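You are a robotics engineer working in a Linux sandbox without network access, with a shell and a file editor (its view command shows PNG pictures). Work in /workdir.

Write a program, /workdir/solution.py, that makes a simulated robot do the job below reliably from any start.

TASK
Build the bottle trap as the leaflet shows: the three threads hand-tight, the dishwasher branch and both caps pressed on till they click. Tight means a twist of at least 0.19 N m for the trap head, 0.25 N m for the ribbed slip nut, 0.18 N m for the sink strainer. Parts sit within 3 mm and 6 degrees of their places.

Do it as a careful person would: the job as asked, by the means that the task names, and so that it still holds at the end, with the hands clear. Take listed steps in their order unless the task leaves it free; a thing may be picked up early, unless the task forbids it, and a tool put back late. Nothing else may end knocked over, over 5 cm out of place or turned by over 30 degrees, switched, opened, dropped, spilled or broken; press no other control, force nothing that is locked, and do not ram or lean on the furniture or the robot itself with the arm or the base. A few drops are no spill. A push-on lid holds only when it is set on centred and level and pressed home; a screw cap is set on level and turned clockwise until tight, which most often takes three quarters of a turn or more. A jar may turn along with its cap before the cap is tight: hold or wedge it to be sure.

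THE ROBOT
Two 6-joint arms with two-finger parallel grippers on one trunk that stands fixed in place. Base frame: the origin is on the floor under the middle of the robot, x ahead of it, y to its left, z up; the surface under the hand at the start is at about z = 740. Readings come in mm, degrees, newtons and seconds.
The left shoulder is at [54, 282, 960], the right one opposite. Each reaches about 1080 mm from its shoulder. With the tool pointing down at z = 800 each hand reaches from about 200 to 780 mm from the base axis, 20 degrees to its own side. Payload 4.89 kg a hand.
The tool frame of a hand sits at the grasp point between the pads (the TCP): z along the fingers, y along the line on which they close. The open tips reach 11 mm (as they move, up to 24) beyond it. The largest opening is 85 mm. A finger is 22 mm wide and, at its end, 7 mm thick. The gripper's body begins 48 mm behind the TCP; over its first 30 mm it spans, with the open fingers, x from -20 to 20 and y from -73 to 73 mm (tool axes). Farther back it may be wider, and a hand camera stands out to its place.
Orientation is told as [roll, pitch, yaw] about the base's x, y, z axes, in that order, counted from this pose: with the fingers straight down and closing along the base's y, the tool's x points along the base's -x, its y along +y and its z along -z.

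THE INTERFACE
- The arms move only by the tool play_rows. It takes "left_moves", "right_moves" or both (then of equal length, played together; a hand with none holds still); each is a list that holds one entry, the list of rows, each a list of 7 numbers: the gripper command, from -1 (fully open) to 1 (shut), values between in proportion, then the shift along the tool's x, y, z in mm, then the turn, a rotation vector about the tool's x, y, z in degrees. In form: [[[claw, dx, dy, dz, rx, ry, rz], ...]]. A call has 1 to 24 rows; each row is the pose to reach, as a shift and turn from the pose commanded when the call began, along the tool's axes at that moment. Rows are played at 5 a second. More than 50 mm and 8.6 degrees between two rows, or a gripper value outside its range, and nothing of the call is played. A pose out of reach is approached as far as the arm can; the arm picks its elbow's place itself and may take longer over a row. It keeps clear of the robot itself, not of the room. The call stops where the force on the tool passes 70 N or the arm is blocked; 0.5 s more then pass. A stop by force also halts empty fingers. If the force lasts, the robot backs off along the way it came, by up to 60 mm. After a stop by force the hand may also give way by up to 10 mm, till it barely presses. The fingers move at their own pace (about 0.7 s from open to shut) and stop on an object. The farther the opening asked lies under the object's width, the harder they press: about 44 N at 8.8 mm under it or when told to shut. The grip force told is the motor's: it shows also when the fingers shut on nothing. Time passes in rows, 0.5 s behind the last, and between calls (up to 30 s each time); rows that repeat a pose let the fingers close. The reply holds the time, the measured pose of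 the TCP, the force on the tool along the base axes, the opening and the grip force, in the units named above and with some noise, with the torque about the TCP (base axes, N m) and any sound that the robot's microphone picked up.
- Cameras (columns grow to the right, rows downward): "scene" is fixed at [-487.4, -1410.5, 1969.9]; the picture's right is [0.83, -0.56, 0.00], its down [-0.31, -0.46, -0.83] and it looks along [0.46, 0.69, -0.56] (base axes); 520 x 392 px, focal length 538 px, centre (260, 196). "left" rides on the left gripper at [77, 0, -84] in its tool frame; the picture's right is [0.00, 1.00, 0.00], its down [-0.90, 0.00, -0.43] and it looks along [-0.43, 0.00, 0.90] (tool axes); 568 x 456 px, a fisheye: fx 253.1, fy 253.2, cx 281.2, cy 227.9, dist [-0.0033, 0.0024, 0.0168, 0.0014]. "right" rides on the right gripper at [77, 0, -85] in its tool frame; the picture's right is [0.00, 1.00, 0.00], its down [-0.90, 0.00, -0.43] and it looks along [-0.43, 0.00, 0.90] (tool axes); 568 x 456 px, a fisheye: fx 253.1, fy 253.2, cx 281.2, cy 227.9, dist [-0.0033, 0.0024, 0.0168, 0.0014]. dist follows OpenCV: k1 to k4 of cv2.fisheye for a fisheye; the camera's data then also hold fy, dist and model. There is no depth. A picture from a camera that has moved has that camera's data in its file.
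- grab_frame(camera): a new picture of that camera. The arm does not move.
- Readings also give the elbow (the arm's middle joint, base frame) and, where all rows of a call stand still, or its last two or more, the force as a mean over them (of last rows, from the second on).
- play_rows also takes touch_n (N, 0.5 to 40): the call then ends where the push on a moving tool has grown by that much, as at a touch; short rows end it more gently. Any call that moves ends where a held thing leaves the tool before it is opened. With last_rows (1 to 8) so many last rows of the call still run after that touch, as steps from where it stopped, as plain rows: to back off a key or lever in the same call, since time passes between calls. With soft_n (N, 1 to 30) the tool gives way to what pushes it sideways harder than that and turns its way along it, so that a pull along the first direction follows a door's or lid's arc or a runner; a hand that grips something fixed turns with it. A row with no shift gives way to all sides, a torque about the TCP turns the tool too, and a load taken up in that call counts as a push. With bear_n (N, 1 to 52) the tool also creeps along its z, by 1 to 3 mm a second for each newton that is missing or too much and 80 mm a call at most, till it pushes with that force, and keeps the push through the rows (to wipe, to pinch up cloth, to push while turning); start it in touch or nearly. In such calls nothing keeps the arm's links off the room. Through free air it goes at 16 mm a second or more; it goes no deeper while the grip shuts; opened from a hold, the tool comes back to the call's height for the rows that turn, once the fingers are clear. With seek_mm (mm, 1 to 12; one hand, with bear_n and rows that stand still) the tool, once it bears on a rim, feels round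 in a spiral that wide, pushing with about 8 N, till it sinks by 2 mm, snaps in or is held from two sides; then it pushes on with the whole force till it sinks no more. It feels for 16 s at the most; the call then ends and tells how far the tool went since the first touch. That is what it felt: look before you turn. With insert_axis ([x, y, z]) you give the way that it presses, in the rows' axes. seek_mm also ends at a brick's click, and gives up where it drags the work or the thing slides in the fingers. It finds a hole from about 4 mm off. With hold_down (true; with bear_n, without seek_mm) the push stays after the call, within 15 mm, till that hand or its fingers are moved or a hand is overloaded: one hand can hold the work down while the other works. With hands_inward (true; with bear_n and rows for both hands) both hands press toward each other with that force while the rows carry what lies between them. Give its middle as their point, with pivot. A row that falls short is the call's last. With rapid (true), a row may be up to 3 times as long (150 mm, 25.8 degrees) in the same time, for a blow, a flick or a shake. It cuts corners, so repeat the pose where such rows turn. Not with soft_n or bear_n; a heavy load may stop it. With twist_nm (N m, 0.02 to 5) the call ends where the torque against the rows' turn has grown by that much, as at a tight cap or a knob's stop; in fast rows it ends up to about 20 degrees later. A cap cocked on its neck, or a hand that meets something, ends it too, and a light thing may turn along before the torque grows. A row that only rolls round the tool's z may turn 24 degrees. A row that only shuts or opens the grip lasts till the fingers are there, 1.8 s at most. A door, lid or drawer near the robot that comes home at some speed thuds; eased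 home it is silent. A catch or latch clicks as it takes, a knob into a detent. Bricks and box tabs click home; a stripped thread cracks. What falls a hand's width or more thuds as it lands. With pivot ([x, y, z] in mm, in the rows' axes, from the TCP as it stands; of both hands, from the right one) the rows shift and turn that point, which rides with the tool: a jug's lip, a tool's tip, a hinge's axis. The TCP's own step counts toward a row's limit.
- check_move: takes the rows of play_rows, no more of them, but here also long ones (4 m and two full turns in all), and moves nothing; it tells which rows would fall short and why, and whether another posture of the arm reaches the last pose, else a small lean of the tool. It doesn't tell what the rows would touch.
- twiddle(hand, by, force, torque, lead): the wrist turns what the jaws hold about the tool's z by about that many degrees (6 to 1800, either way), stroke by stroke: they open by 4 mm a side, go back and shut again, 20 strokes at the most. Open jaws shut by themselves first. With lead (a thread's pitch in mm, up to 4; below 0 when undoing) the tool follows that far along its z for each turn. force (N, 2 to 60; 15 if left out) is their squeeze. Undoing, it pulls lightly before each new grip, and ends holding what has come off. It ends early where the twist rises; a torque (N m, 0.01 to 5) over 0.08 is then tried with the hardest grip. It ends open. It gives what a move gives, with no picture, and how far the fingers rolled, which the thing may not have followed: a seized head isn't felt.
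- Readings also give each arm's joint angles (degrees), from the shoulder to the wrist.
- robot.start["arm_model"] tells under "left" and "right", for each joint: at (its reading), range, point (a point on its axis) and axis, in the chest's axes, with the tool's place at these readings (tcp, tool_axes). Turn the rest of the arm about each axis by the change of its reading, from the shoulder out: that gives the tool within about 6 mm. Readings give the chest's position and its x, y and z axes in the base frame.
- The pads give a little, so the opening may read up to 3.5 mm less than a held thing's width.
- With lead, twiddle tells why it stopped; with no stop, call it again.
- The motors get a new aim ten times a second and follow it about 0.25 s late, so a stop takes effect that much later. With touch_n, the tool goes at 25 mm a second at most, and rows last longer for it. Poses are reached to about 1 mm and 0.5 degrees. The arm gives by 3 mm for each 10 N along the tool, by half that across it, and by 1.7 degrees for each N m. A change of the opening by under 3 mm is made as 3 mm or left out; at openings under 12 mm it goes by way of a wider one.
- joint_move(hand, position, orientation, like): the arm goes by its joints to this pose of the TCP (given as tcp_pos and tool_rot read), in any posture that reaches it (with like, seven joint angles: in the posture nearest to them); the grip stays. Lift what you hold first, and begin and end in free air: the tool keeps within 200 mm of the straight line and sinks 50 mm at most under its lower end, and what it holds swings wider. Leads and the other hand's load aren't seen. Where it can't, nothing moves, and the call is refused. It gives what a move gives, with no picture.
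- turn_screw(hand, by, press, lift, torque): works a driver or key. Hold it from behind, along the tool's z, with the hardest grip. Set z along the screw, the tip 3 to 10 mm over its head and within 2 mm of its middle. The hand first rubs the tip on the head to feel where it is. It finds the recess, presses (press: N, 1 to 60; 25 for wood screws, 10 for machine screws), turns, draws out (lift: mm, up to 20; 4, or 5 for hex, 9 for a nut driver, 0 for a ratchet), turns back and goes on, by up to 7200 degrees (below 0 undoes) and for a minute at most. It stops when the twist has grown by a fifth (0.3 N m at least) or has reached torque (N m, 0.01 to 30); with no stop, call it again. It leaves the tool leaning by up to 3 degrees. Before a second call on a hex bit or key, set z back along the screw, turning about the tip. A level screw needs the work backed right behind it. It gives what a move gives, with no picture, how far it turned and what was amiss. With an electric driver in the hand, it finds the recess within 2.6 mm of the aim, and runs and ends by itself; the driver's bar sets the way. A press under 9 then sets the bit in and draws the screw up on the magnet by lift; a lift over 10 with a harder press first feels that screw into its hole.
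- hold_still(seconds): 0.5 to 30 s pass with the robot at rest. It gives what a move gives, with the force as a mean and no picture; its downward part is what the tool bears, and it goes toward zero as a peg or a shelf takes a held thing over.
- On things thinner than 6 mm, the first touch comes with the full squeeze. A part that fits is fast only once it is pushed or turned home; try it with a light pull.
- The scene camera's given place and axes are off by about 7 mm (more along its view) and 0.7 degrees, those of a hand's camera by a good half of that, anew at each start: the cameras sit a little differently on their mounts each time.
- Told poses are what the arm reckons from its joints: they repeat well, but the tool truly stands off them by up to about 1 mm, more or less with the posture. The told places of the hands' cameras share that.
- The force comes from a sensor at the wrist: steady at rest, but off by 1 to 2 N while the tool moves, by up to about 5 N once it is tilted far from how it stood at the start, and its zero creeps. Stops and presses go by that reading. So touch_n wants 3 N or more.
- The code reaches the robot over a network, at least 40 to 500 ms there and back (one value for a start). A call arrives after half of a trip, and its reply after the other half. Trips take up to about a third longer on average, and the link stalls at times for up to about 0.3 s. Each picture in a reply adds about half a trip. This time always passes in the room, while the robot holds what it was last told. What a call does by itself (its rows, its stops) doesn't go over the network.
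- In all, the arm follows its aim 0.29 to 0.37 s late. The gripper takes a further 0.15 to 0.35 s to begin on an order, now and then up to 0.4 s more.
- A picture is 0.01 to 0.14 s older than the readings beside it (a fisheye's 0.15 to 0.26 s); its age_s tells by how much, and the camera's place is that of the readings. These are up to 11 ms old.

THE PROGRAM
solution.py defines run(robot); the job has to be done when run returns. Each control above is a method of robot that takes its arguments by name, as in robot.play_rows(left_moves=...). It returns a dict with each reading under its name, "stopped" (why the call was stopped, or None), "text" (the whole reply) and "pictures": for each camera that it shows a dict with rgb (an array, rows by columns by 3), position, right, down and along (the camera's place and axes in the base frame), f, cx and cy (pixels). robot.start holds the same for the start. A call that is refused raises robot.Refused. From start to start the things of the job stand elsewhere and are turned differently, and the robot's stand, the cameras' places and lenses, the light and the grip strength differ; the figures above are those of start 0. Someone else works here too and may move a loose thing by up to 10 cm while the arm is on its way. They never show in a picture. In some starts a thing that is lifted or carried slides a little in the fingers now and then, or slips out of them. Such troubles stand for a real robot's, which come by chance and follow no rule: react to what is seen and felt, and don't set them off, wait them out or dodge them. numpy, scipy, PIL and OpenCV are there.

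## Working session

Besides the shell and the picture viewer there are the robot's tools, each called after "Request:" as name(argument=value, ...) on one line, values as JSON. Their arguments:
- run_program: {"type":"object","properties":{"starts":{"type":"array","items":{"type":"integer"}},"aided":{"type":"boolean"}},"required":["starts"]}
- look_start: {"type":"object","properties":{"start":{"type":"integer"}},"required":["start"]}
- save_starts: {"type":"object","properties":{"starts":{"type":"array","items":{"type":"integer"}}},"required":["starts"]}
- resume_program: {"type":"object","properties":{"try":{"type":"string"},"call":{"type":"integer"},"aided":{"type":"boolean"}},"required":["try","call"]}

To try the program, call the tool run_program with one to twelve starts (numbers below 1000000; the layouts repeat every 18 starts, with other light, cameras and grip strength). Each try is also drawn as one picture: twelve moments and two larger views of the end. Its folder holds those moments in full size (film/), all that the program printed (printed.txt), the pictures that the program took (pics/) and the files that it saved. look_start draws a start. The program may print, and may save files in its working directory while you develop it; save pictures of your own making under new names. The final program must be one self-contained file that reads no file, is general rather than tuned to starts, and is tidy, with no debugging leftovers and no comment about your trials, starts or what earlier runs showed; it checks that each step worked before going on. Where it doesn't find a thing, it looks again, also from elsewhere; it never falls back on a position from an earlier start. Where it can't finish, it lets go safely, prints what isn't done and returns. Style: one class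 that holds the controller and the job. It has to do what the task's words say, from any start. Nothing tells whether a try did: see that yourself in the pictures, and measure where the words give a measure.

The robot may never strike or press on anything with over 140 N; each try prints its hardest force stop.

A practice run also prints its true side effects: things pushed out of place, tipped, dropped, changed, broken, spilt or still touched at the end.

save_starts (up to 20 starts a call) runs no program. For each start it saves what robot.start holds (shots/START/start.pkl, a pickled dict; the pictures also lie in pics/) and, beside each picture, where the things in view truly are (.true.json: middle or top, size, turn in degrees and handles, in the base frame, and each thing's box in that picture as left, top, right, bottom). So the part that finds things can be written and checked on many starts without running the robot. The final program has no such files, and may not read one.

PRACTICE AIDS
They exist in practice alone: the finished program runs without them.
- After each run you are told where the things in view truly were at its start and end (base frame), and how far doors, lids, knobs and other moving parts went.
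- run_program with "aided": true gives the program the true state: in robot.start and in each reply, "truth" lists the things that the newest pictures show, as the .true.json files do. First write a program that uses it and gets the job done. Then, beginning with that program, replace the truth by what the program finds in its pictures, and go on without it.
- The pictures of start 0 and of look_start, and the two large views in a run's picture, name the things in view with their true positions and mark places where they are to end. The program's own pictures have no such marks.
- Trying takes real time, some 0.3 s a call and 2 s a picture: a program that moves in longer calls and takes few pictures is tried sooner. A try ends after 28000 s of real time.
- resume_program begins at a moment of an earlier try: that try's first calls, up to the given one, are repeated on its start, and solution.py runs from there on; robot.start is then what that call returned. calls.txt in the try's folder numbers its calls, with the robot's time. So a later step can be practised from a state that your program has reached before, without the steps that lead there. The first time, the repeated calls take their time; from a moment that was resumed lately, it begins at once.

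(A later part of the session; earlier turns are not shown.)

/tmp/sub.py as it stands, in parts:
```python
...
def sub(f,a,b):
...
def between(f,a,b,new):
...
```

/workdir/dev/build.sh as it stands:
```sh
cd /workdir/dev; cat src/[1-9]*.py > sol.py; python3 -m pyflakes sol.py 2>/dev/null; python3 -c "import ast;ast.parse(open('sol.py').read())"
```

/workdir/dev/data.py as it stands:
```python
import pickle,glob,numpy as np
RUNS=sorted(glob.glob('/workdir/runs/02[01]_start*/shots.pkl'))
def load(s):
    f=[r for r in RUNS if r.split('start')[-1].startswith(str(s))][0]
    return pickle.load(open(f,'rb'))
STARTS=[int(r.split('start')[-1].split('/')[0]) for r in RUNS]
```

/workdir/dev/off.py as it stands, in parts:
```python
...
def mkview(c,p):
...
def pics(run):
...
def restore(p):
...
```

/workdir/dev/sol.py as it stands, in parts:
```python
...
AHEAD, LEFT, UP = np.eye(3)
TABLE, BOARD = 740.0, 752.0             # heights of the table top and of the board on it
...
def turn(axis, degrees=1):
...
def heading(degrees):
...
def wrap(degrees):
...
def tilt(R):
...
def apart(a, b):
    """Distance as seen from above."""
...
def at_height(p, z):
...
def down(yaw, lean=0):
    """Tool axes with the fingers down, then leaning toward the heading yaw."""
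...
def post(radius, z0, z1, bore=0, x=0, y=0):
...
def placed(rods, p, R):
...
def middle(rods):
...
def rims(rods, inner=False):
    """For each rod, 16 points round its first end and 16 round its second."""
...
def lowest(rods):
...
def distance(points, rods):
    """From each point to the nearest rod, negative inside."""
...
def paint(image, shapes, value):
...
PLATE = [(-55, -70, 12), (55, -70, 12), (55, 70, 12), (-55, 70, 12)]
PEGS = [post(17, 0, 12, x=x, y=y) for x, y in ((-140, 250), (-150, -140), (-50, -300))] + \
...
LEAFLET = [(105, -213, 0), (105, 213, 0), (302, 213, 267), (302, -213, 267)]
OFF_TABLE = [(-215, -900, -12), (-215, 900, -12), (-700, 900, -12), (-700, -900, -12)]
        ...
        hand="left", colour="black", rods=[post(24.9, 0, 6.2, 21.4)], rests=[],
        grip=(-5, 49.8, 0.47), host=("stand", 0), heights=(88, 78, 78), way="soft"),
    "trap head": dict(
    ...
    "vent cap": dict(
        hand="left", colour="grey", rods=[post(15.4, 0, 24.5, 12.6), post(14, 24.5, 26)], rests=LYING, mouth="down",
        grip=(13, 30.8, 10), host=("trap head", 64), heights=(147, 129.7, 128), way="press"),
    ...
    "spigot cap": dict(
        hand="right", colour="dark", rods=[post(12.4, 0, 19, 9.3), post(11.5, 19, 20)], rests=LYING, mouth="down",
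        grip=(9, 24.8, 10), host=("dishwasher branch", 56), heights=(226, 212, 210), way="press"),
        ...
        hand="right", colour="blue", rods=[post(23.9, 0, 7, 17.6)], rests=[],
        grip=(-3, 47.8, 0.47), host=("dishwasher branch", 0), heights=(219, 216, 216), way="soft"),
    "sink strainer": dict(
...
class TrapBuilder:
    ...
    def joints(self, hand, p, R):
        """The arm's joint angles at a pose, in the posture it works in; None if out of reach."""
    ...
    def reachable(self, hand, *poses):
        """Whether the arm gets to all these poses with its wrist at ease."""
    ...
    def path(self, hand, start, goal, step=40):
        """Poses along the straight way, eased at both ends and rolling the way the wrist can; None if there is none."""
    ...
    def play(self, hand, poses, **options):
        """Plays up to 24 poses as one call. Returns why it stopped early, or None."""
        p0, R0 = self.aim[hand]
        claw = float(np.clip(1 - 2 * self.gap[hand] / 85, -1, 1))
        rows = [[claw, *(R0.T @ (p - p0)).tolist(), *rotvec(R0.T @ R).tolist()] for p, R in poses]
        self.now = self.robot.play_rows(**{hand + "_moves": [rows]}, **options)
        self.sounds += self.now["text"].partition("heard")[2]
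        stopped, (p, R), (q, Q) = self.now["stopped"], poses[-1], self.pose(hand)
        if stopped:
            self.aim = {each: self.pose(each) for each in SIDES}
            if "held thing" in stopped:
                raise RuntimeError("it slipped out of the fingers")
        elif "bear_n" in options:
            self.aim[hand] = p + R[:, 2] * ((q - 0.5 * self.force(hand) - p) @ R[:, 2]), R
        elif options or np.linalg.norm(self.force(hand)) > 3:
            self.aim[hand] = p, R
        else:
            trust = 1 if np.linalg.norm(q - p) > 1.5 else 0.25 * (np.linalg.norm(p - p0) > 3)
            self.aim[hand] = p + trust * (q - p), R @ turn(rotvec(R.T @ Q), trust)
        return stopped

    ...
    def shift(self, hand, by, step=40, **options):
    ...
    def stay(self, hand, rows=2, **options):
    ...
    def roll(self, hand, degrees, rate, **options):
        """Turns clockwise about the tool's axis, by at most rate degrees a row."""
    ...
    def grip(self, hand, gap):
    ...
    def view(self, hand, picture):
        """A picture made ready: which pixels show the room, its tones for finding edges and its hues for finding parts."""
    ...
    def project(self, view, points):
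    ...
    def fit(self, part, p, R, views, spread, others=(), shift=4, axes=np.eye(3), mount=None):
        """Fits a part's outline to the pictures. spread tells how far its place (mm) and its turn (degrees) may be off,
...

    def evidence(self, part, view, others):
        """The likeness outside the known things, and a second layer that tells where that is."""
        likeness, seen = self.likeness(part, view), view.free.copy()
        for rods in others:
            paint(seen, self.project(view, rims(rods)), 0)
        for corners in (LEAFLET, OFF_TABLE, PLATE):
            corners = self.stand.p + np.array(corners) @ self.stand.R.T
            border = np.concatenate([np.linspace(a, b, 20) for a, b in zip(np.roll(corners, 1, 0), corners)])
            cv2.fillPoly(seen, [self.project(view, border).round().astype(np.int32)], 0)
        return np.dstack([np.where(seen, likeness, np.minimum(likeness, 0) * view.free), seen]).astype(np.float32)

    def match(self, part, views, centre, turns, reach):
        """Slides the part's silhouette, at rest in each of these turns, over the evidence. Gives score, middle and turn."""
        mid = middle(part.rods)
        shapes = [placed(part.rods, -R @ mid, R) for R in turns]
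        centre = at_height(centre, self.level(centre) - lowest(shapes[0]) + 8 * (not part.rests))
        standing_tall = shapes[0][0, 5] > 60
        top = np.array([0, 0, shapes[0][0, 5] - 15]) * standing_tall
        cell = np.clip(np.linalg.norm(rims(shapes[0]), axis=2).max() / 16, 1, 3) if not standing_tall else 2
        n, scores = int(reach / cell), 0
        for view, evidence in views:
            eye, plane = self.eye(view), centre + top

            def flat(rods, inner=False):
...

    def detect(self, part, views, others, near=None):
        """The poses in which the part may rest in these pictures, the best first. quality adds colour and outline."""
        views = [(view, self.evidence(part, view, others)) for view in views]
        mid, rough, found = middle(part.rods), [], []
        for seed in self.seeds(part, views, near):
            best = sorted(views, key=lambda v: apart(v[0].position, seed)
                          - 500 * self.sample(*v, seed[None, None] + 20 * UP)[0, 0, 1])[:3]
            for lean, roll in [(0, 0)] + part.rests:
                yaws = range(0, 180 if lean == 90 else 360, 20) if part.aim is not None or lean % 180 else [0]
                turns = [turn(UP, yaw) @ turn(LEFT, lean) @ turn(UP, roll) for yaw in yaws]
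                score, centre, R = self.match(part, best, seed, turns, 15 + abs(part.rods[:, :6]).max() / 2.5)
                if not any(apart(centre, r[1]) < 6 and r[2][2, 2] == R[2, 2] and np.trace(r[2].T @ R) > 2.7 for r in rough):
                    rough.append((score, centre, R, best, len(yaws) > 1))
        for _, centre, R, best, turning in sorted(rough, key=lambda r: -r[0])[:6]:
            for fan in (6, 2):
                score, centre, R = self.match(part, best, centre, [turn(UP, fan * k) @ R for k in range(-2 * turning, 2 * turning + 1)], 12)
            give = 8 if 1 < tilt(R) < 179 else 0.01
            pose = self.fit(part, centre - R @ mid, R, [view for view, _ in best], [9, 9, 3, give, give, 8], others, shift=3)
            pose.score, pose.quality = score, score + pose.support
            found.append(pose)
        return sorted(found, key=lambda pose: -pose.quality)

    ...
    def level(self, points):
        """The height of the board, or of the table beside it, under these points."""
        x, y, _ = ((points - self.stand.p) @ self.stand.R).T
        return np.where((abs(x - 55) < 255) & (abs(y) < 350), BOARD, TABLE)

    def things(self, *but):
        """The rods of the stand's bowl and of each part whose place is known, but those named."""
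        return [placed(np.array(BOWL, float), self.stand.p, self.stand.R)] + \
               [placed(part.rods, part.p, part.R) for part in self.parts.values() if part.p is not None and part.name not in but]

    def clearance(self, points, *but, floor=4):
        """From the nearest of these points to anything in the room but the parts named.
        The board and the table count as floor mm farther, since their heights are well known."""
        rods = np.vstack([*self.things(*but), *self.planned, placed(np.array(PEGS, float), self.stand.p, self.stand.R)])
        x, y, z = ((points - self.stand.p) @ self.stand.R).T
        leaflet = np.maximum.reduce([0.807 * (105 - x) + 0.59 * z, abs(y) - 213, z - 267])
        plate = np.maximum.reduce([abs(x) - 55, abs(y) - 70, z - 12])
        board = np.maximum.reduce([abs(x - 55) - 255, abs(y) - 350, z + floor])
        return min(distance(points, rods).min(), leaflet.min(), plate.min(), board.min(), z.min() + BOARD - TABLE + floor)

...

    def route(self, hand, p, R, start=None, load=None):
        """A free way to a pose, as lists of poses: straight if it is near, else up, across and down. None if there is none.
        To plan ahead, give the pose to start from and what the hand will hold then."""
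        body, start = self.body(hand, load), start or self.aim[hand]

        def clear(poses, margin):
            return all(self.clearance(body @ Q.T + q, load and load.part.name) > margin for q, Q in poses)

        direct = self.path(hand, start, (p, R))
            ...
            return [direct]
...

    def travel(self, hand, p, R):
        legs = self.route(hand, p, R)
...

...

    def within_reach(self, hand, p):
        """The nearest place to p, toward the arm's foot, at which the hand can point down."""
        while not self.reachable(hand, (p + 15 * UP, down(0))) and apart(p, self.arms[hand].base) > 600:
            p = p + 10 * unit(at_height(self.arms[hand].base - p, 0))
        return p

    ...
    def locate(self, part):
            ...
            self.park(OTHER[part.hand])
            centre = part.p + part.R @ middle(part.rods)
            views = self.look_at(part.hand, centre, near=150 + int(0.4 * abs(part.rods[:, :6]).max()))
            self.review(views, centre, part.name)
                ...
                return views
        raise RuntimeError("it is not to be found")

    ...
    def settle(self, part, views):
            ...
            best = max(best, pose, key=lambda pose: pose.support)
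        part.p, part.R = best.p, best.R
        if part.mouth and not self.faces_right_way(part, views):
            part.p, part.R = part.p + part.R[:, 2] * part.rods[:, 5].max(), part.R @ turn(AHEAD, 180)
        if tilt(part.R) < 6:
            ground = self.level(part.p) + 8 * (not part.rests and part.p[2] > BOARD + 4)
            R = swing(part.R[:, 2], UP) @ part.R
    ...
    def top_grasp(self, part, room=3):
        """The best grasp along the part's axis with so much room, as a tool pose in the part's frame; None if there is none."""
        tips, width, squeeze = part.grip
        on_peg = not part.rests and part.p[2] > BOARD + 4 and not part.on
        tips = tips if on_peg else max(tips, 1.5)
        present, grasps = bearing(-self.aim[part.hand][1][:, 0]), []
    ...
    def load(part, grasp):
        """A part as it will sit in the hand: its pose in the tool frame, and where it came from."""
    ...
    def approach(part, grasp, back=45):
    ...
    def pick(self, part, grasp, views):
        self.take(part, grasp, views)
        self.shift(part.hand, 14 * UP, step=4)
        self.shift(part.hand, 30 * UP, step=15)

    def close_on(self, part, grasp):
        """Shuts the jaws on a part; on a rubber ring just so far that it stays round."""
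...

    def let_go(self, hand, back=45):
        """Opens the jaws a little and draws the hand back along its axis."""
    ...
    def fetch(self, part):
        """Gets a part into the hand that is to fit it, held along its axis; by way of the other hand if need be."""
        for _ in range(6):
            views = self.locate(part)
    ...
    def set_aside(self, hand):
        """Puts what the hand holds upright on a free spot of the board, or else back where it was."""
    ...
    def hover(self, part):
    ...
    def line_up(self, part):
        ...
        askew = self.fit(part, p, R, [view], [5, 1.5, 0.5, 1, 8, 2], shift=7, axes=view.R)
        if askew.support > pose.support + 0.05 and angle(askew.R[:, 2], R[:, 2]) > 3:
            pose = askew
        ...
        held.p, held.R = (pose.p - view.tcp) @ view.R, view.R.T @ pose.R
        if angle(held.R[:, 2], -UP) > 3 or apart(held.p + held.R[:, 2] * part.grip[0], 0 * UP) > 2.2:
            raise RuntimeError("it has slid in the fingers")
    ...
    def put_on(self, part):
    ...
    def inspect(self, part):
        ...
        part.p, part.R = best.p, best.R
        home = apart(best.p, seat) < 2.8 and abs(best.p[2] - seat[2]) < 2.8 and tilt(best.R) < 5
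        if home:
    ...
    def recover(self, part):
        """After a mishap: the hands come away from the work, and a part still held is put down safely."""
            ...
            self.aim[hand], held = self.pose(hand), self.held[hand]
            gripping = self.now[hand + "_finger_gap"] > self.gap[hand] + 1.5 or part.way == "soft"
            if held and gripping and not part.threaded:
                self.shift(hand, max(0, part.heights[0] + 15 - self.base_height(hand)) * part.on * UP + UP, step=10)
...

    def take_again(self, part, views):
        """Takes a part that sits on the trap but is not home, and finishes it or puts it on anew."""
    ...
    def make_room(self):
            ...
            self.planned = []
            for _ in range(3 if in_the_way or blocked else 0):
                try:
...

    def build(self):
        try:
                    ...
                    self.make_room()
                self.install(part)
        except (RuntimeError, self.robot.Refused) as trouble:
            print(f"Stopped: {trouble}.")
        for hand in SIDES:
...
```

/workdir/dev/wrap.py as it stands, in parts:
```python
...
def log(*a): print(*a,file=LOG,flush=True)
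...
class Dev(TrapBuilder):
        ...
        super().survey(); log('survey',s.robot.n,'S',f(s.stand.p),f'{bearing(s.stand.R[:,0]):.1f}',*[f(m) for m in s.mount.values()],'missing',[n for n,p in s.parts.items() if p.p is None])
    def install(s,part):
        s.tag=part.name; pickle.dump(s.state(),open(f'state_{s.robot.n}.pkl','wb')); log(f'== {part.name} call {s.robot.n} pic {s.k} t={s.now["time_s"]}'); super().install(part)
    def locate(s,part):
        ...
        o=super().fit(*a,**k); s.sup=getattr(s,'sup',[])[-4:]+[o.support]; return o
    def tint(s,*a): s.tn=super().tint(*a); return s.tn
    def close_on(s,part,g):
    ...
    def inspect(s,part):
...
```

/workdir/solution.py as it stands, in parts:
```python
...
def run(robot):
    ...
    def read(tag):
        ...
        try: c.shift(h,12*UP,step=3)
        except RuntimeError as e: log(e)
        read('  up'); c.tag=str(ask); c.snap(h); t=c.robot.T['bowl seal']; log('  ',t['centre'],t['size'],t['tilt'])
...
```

View /tmp/a.png

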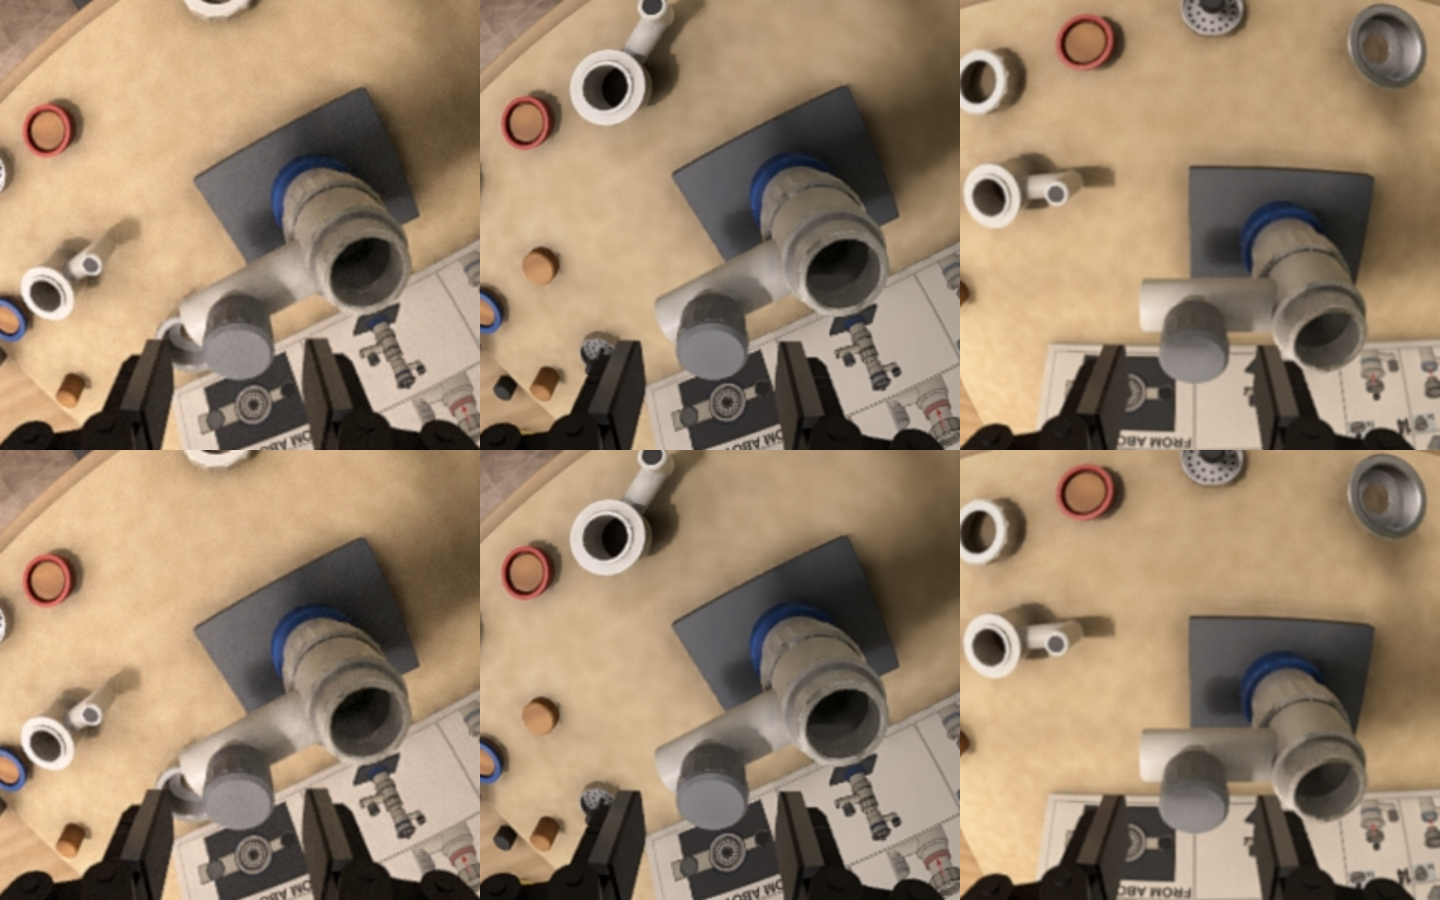

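```bash
cd /workdir; cat /tmp/sub.py; cat > /tmp/p1.py <<'E'
import sys; sys.path.insert(0,'/tmp')
from sub import *
sub('2_parts','post(15.4, 0, 24.5, 12.6), post(14, 24.5, 26)','post(15.3, 0, 23.9, 12.6), post(13.4, 23.9, 26)')
sub('2_parts','post(12.4, 0, 19, 9.3), post(11.5, 19, 20)','post(11.9, 0, 18.3, 9.3), post(11.3, 18.3, 20)')
sub('2_parts','(-5, 49.8, 0.47)','(-5, 49.8, 0.8)'); sub('2_parts','(-3, 47.8, 0.47)','(-3, 47.8, 0.8)')
# room
sub('5_room','''        """The height of the board, or of the table beside it, under these points."""''','''        """The height of the stand's plate, the board or the table under these points."""''')
sub('5_room','''BOARD, TABLE)

''','''BOARD, TABLE) + 12 * ((abs(x) < 55) & (abs(y) < 70))

''')
sub('5_room','abs(y) - 70, z - 12])','abs(y) - 70, z - 12 + min(floor, 6)])')
between('5_room','    def route(','    def travel(','''    def ascent(self, hand, p, R, z):
        """The stops on the way up from a pose to a height: straight up as far as the arm reaches, then toward its foot."""
        top = at_height(p, max(p[2], z))
        if z <= p[2] or self.joints(hand, top + 3 * UP, R) is not None:
            return [(top, R)]
        bend = [at_height(p, h) for h in np.arange(p[2], z, 8) if self.joints(hand, at_height(p, h + 6), R) is not None]
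        return [(bend[-1] if bend else p, R), (self.within_reach(hand, top, R), R)]

    def route(self, hand, p, R, start=None, load=None):
        """A free way to a pose, as lists of poses: straight if it is near, else up, across and down. None if there is none.
        To plan ahead, give the pose to start from and what the hand will hold then."""
        body, start, tall = self.body(hand, load), start or self.aim[hand], self.parts["dip tube"]

        def clear(poses, margin):
            return all(self.clearance(body @ Q.T + q, load and load.part.name) > margin for q, Q in poses)

        direct = self.path(hand, start, (p, R))
        if direct and apart(p, start[0]) < 130 and clear(direct, 12):
            return [direct]
        ways = [(850, 25), (850, 8)]
        if not tall.on and (tall.p is None or min(apart(q, tall.p) for q in np.linspace(start[0], p)) < 230):
            ways.insert(0, (935, 25))       # high enough wherever the standing tube may have been moved
        for height, margin in ways:
            for lift in range(0, 200, 20):
                up, back = (self.ascent(hand, q, Q, height + lift - (body @ Q[2]).min()) for q, Q in (start, (p, R)))
                stops = list(zip([start] + up + back[::-1], up + back[::-1] + [(p, R)]))
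                legs = [self.path(hand, *ends) for ends in stops]
                if None in legs:
                    break
                if all(clear(self.path(hand, *ends, step=20) or leg, margin) for ends, leg in zip(stops[1:-1], legs[1:])):
                    return legs if clear(legs[-1], 3) else None
        return None

''')
sub('6_find','''    def within_reach(self, hand, p):
        """The nearest place to p, toward the arm's foot, at which the hand can point down."""
        while not self.reachable(hand, (p + 15 * UP, down(0))) and''','''    def within_reach(self, hand, p, R=down(0)):
        """The nearest place to p, toward the arm's foot, that the hand reaches when it is turned so."""
        while not self.reachable(hand, (p + 15 * UP, R)) and''')
# vision
between('4_vision','    def evidence(','    def match(','''    def region(self, view, corners):
        """The pixels within a flat piece of the fixture."""
        corners = self.stand.p + np.array(corners) @ self.stand.R.T
        border = np.concatenate([np.linspace(a, b, 20) for a, b in zip(np.roll(corners, 1, 0), corners)])
        return cv2.fillPoly(np.zeros_like(view.free), [self.project(view, border).round().astype(np.int32)], 1) > 0

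    def evidence(self, part, view, others):
        """The likeness outside the known things, and a second layer that tells where that is.
        On the stand's plate only what differs from the plate counts."""
        likeness, seen = self.likeness(part, view), view.free.copy()
        for rods in others:
            paint(seen, self.project(view, rims(rods)), 0)
        seen[self.region(view, LEAFLET) | self.region(view, OFF_TABLE)] = 0
        plate = self.region(view, np.array(PLATE) * [1.03, 1.03, 1]) & (seen > 0)
        if plate.any():
            change = (view.hues[plate] - np.median(view.hues[plate], 0)) / [0.4, 0.15, 0.25]
            change = change[:, 0] if part.colour == "pale" else np.linalg.norm(change, axis=1)
            likeness[plate] = np.minimum(likeness[plate], np.clip(2 * change - 2, -0.5, 1))
        return np.dstack([np.where(seen, likeness, np.minimum(likeness, 0) * view.free), seen]).astype(np.float32)

''')
sub('4_vision','lowest(shapes[0]) + 8 * (not part.rests))','lowest(shapes[0]) + 8 * self.on_peg(part, centre))')
sub('4_vision','''            pose.score, pose.quality = score, score + pose.support
''','''            if pose.support < 0.55 and score > 0.25 and len(found) < 3:
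                pose = self.propped(part, pose, [view for view, _ in best], others)
            pose.score, pose.quality = score, score + pose.support
''')
sub('4_vision','''    def detect(''','''    def propped(self, part, pose, views, others):
        """The part leaning on a step or on something beside it, if there is any and that fits clearly better."""
        mid, best = middle(part.rods), pose
        centre, reach = pose.p + pose.R @ mid, np.linalg.norm(rims(part.rods) - mid, axis=2).max()
        around = at_height(centre, BOARD + 8) + reach * np.array([heading(way) for way in range(0, 360, 20)])
        if np.ptp(self.level(around)) > 0 or self.clearance(around, part.name, floor=99) < 3:
            for way in range(0, 360, 60):
                R = turn(heading(way), 22) @ pose.R
                leaning = self.fit(part, centre - R @ mid, R, views, [5, 5, 6, 12, 12, 12], others, shift=3)
                if leaning.support > max(best.support, pose.support + 0.08):
                    best = leaning
        return best

    def detect(''')
sub('5_room','''    def things(''','''    def on_peg(self, part, p):
        """Whether a part at this place is a ring on one of the pegs."""
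        return not part.rests and distance(at_height(p, BOARD + 4)[None], self.pegs())[0] < -2

    def pegs(self):
        return placed(np.array(PEGS, float), self.stand.p, self.stand.R)

    def things(''')
sub('5_room','*self.planned, placed(np.array(PEGS, float), self.stand.p, self.stand.R)])','*self.planned, self.pegs()])')
sub('7_grasp','placed(np.array(PEGS, float), self.stand.p, self.stand.R)','self.pegs()')
between('6_find','        centre = part.p + part.R @ mid\n        best =','        part.p, part.R = best.p','''        best = self.propped(part, self.fit(part, part.p, part.R, views, [5, 5, 3, 2, 2, 5], others, shift=2), views, others)
''')
sub('6_find','8 * (not part.rests and part.p[2] > BOARD + 4)','8 * self.on_peg(part, part.p)')
sub('6_find','''        if part.mouth and''','''        if not part.rests and tilt(part.R) > 90 or part.mouth and''')
sub('6_find','raise RuntimeError("it is not to be found")','raise LookupError(f"the {part.name} is not to be found")')
sub('7_grasp','''        on_peg = not part.rests and part.p[2] > BOARD + 4 and not part.on
        tips = tips if on_peg else''','''        tips = tips if self.on_peg(part, part.p) and tilt(part.R) < 6 else''')
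between('7_grasp','    def close_on(','    def let_go(','''    def pinch(self, hand):
        """The grip force, as a mean of several readings."""
        readings = []
        for _ in range(4):
            self.stay(hand, rows=1)
            readings.append(self.now[hand + "_finger_force"])
        return np.mean(readings)

    def gripping(self, hand):
        if self.held[hand].part.way == "soft":
            return self.pinch(hand) > 0.17
        return self.now[hand + "_finger_gap"] > self.gap[hand] + 1.5

    def close_on(self, part, grasp):
        """Shuts the jaws on a part. A rubber ring is pinched just so far that it holds, yet stays round and free of its peg."""
        hand, ask = part.hand, grasp.width - grasp.squeeze
        if part.way != "soft":
            if abs(self.grip(hand, ask) - grasp.width) < 3.5 and self.now[hand + "_finger_force"] > 5:
                return
        for _ in range(8 * (part.way == "soft")):
            self.grip(hand, ask)
            force = self.pinch(hand)
            if 0.3 < force < 2:
                return
            ask += 0.33 if force > 1 else -0.33
            self.grip(hand, grasp.width + 5)
        raise RuntimeError("the jaws did not get hold of it")

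''')
sub('7_grasp','''        self.shift(part.hand, 14 * UP, step=4)
''','''        self.shift(part.hand, 14 * UP, step=4)
        if not self.gripping(part.hand):
            raise RuntimeError("it did not come up with the hand")
''')
# mount
sub('8_mount','pose.support + 0.05 and','pose.support + 0.08 and')
sub('8_mount','0 * UP) > 2.2:','0 * UP) > (2.6 if part.way == "screw" else 5):')
# job
sub('9_job','''        home = apart(best.p, seat) < 2.8 and abs''','''        home = apart(best.p + best.R[:, 2] * part.grip[0], seat) < 4 and abs''')
sub('9_job','''            gripping = self.now[hand + "_finger_gap"] > self.gap[hand] + 1.5 or part.way == "soft"
            if held and gripping and not part.threaded:''','''            if held and not part.threaded and self.gripping(hand):''')
sub('9_job','for _ in range(6):','for _ in range(10):')
sub('9_job','''        except (RuntimeError, self.robot.Refused) as trouble:
            print(f"Stopped''','''        except (RuntimeError, LookupError, self.robot.Refused) as trouble:
            print(f"Stopped''')
E
python3 /tmp/p1.py; sh dev/build.sh
```

```text
import os
def sub(f,a,b):
    f=os.path.join('/workdir/dev/src',f); s=open(f).read(); assert s.count(a)==1,(f,s.count(a),a); open(f,'w').write(s.replace(a,b))
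def between(f,a,b,new):
    f=os.path.join('/workdir/dev/src',f); s=open(f).read(); i=s.index(a); j=s.index(b,i) if b else len(s); open(f,'w').write(s[:i]+new+s[j:])Traceback (most recent call last):
  File "/tmp/p1.py", line 3, in <module>
    sub('2_parts','post(15.4, 0, 24.5, 12.6), post(14, 24.5, 26)','post(15.3, 0, 23.9, 12.6), post(13.4, 23.9, 26)')
    ~~~^^^^^^^^^^^^^^^^^^^^^^^^^^^^^^^^^^^^^^^^^^^^^^^^^^^^^^^^^^^^^^^^^^^^^^^^^^^^^^^^^^^^^^^^^^^^^^^^^^^^^^^^^^^^^
  File "/tmp/sub.py", line 3, in sub
    f=os.path.join('/workdir/dev/src',f); s=open(f).read(); assert s.count(a)==1,(f,s.count(a),a); open(f,'w').write(s.replace(a,b))
                                            ~~~~^^^
FileNotFoundError: [Errno 2] No such file or directory: '/workdir/dev/src/2_parts'
```

```bash
cd /workdir; sed -i "s#os.path.join('/workdir/dev/src',f)#os.path.join('/workdir/dev/src',f if f.endswith('.py') else f+'.py')#" /tmp/sub.py; sed -i "/if not part.rests and tilt(part.R) > 90/d" /tmp/p1.py; python3 /tmp/p1.py; sh dev/build.sh; cat > /tmp/e.py <<'E'
import sys; sys.path.insert(0,"/workdir/dev")
from off import *
P=pics('023_start180'); print([(i,p['where'][-3:]) for i,p in enumerate(P[22:32],22)])
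c,_=restore(P[30]); part=c.parts['bowl seal']; part.p=None
for a in range(26,50,6):
    V=[mkview(c,p) for p in P[a:a+6]]
    for o in c.detect(part,V,c.things())[:2]: print(a,np.round(centre(part,o.p,o.R),1),round(tilt(o.R)),round(o.score,2),round(o.support,2))
print(P[30]['T']['bowl seal'],c.stand.p)
P=pics('023_start197'); c,v=restore(P[-1]); part=c.parts['dip tube']; part.hand='left'
g=c.top_grasp(part); c.held['left']=c.load(part,g); p,R=c.approach(part,g,44); part.p=None; c.aim['left']=(p,R); 
c.travel=lambda h,p,R:print([np.round(l[-1][0]) for l in c.route(h,p,R)])
c.hover(part)
E
python3 /tmp/e.py
```

```text
[(22, ['fetch', 'pick', 'take']), (23, ['put_on', 'line_up', 'line_up']), (24, ['locate', 'locate', 'look_at']), (25, ['locate', 'locate', 'look_at']), (26, ['locate', 'search', 'sweep']), (27, ['locate', 'search', 'sweep']), (28, ['locate', 'search', 'sweep']), (29, ['locate', 'search', 'sweep']), (30, ['locate', 'search', 'sweep']), (31, ['locate', 'search', 'sweep'])]
26 [599.3 230.3 758. ] 0 0.37 0.68
26 [562.4 427.5 751.1] 0 0.16 0.4
32 [598.4 231.  763.3] 25 0.4 0.75
32 [527.3 427.9 750.4] 0 0.13 0.38
38 [598.6 231.  763.4] 25 0.41 0.71
38 [526.3 431.4 752.7] 0 0.09 0.49
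44 [599.2 230.2 757.7] 0 0.37 0.68
44 [562.7 427.6 749.5] 0 0.16 0.38
{'name': 'bowl seal', 'centre': [599.0, 232.0, 764.0], 'size': [50.0, 50.0, 6.0], 'yaw': 110.0, 'tilt': 157, 'foot_top_z': [749.0, 779.0]} [585.62267739 149.0843316  751.96881949]
[array([ 770.,  -43., 1053.]), array([ 745.,  -27., 1104.]), array([ 774.,  139., 1104.]), array([ 774.,  139., 1079.])]
```

```bash
cd /workdir; cat > /tmp/p2.py <<'E'
import sys; sys.path.insert(0,'/tmp')
from sub import *
between('9_job','    def install(','    def take_again(','''    def persist(self, part, step, tries):
        """Tries a step with a part till it tells that it is done, recovering from each mishap. Returns whether it is."""
        mishap = False
        for _ in range(tries):
            try:
                if mishap:
                    self.recover(part)
                mishap = False
                if step(part):
                    return True
            except RuntimeError as trouble:
                print(f"The {part.name}: {trouble}.")
                mishap = True
        self.recover(part)
        return False

    def install(self, part):
        """One step of the leaflet, from wherever the part is. Returns whether it is seen to be done."""
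        if not part.on:
            self.fetch(part)
            self.put_on(part)
        views, part.done = self.inspect(part)
        if not part.done:
            print(f"The {part.name} is not home yet.")
            self.take_again(part, views)
        return part.done

    def move_away(self, part):
        self.fetch(part)
        self.set_aside(part.hand)
        return True

''')
between('9_job','            for _ in range(3 if in_the_way','    def build(','''            if in_the_way or blocked:
                self.persist(part, self.move_away, 4)

''')
sub('9_job','''                self.install(part)
''','''                if not self.persist(part, self.install, 10):
                    raise RuntimeError(f"the {part.name} would not go on")
''')
sub('3_motion','''        self.now = self.robot.play_rows(**{hand + "_moves": [rows]}, **options)
''','''        try:
            self.now = self.robot.play_rows(**{hand + "_moves": [rows]}, **options)
        except self.robot.Refused as refusal:
            raise RuntimeError(f"a move was refused: {refusal}") from None
''')
sub('9_job','except (RuntimeError, self.robot.Refused) as','except RuntimeError as')
s=open('/workdir/dev/wrap.py').read()
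s=s.replace("""    def install(s,part):
        s.tag=part.name;""","""    def persist(s,part,*a):
        s.tag=part.name;""").replace("super().install(part)","return super().persist(part,*a)")
s=s.replace("    def tint(s,*a)","    def pinch(s,h): r=super().pinch(h); log(f'   pinch {s.gap[h]:.2f} {r:.2f}'); return r\n    def tint(s,*a)")
open('/workdir/dev/wrap.py','w').write(s)
E
python3 /tmp/p2.py; sh dev/build.sh; cp dev/stub.py solution.py; cat solution.py
```

```text
import sys; sys.path.insert(0,'/workdir/dev')
from wrap import run
```

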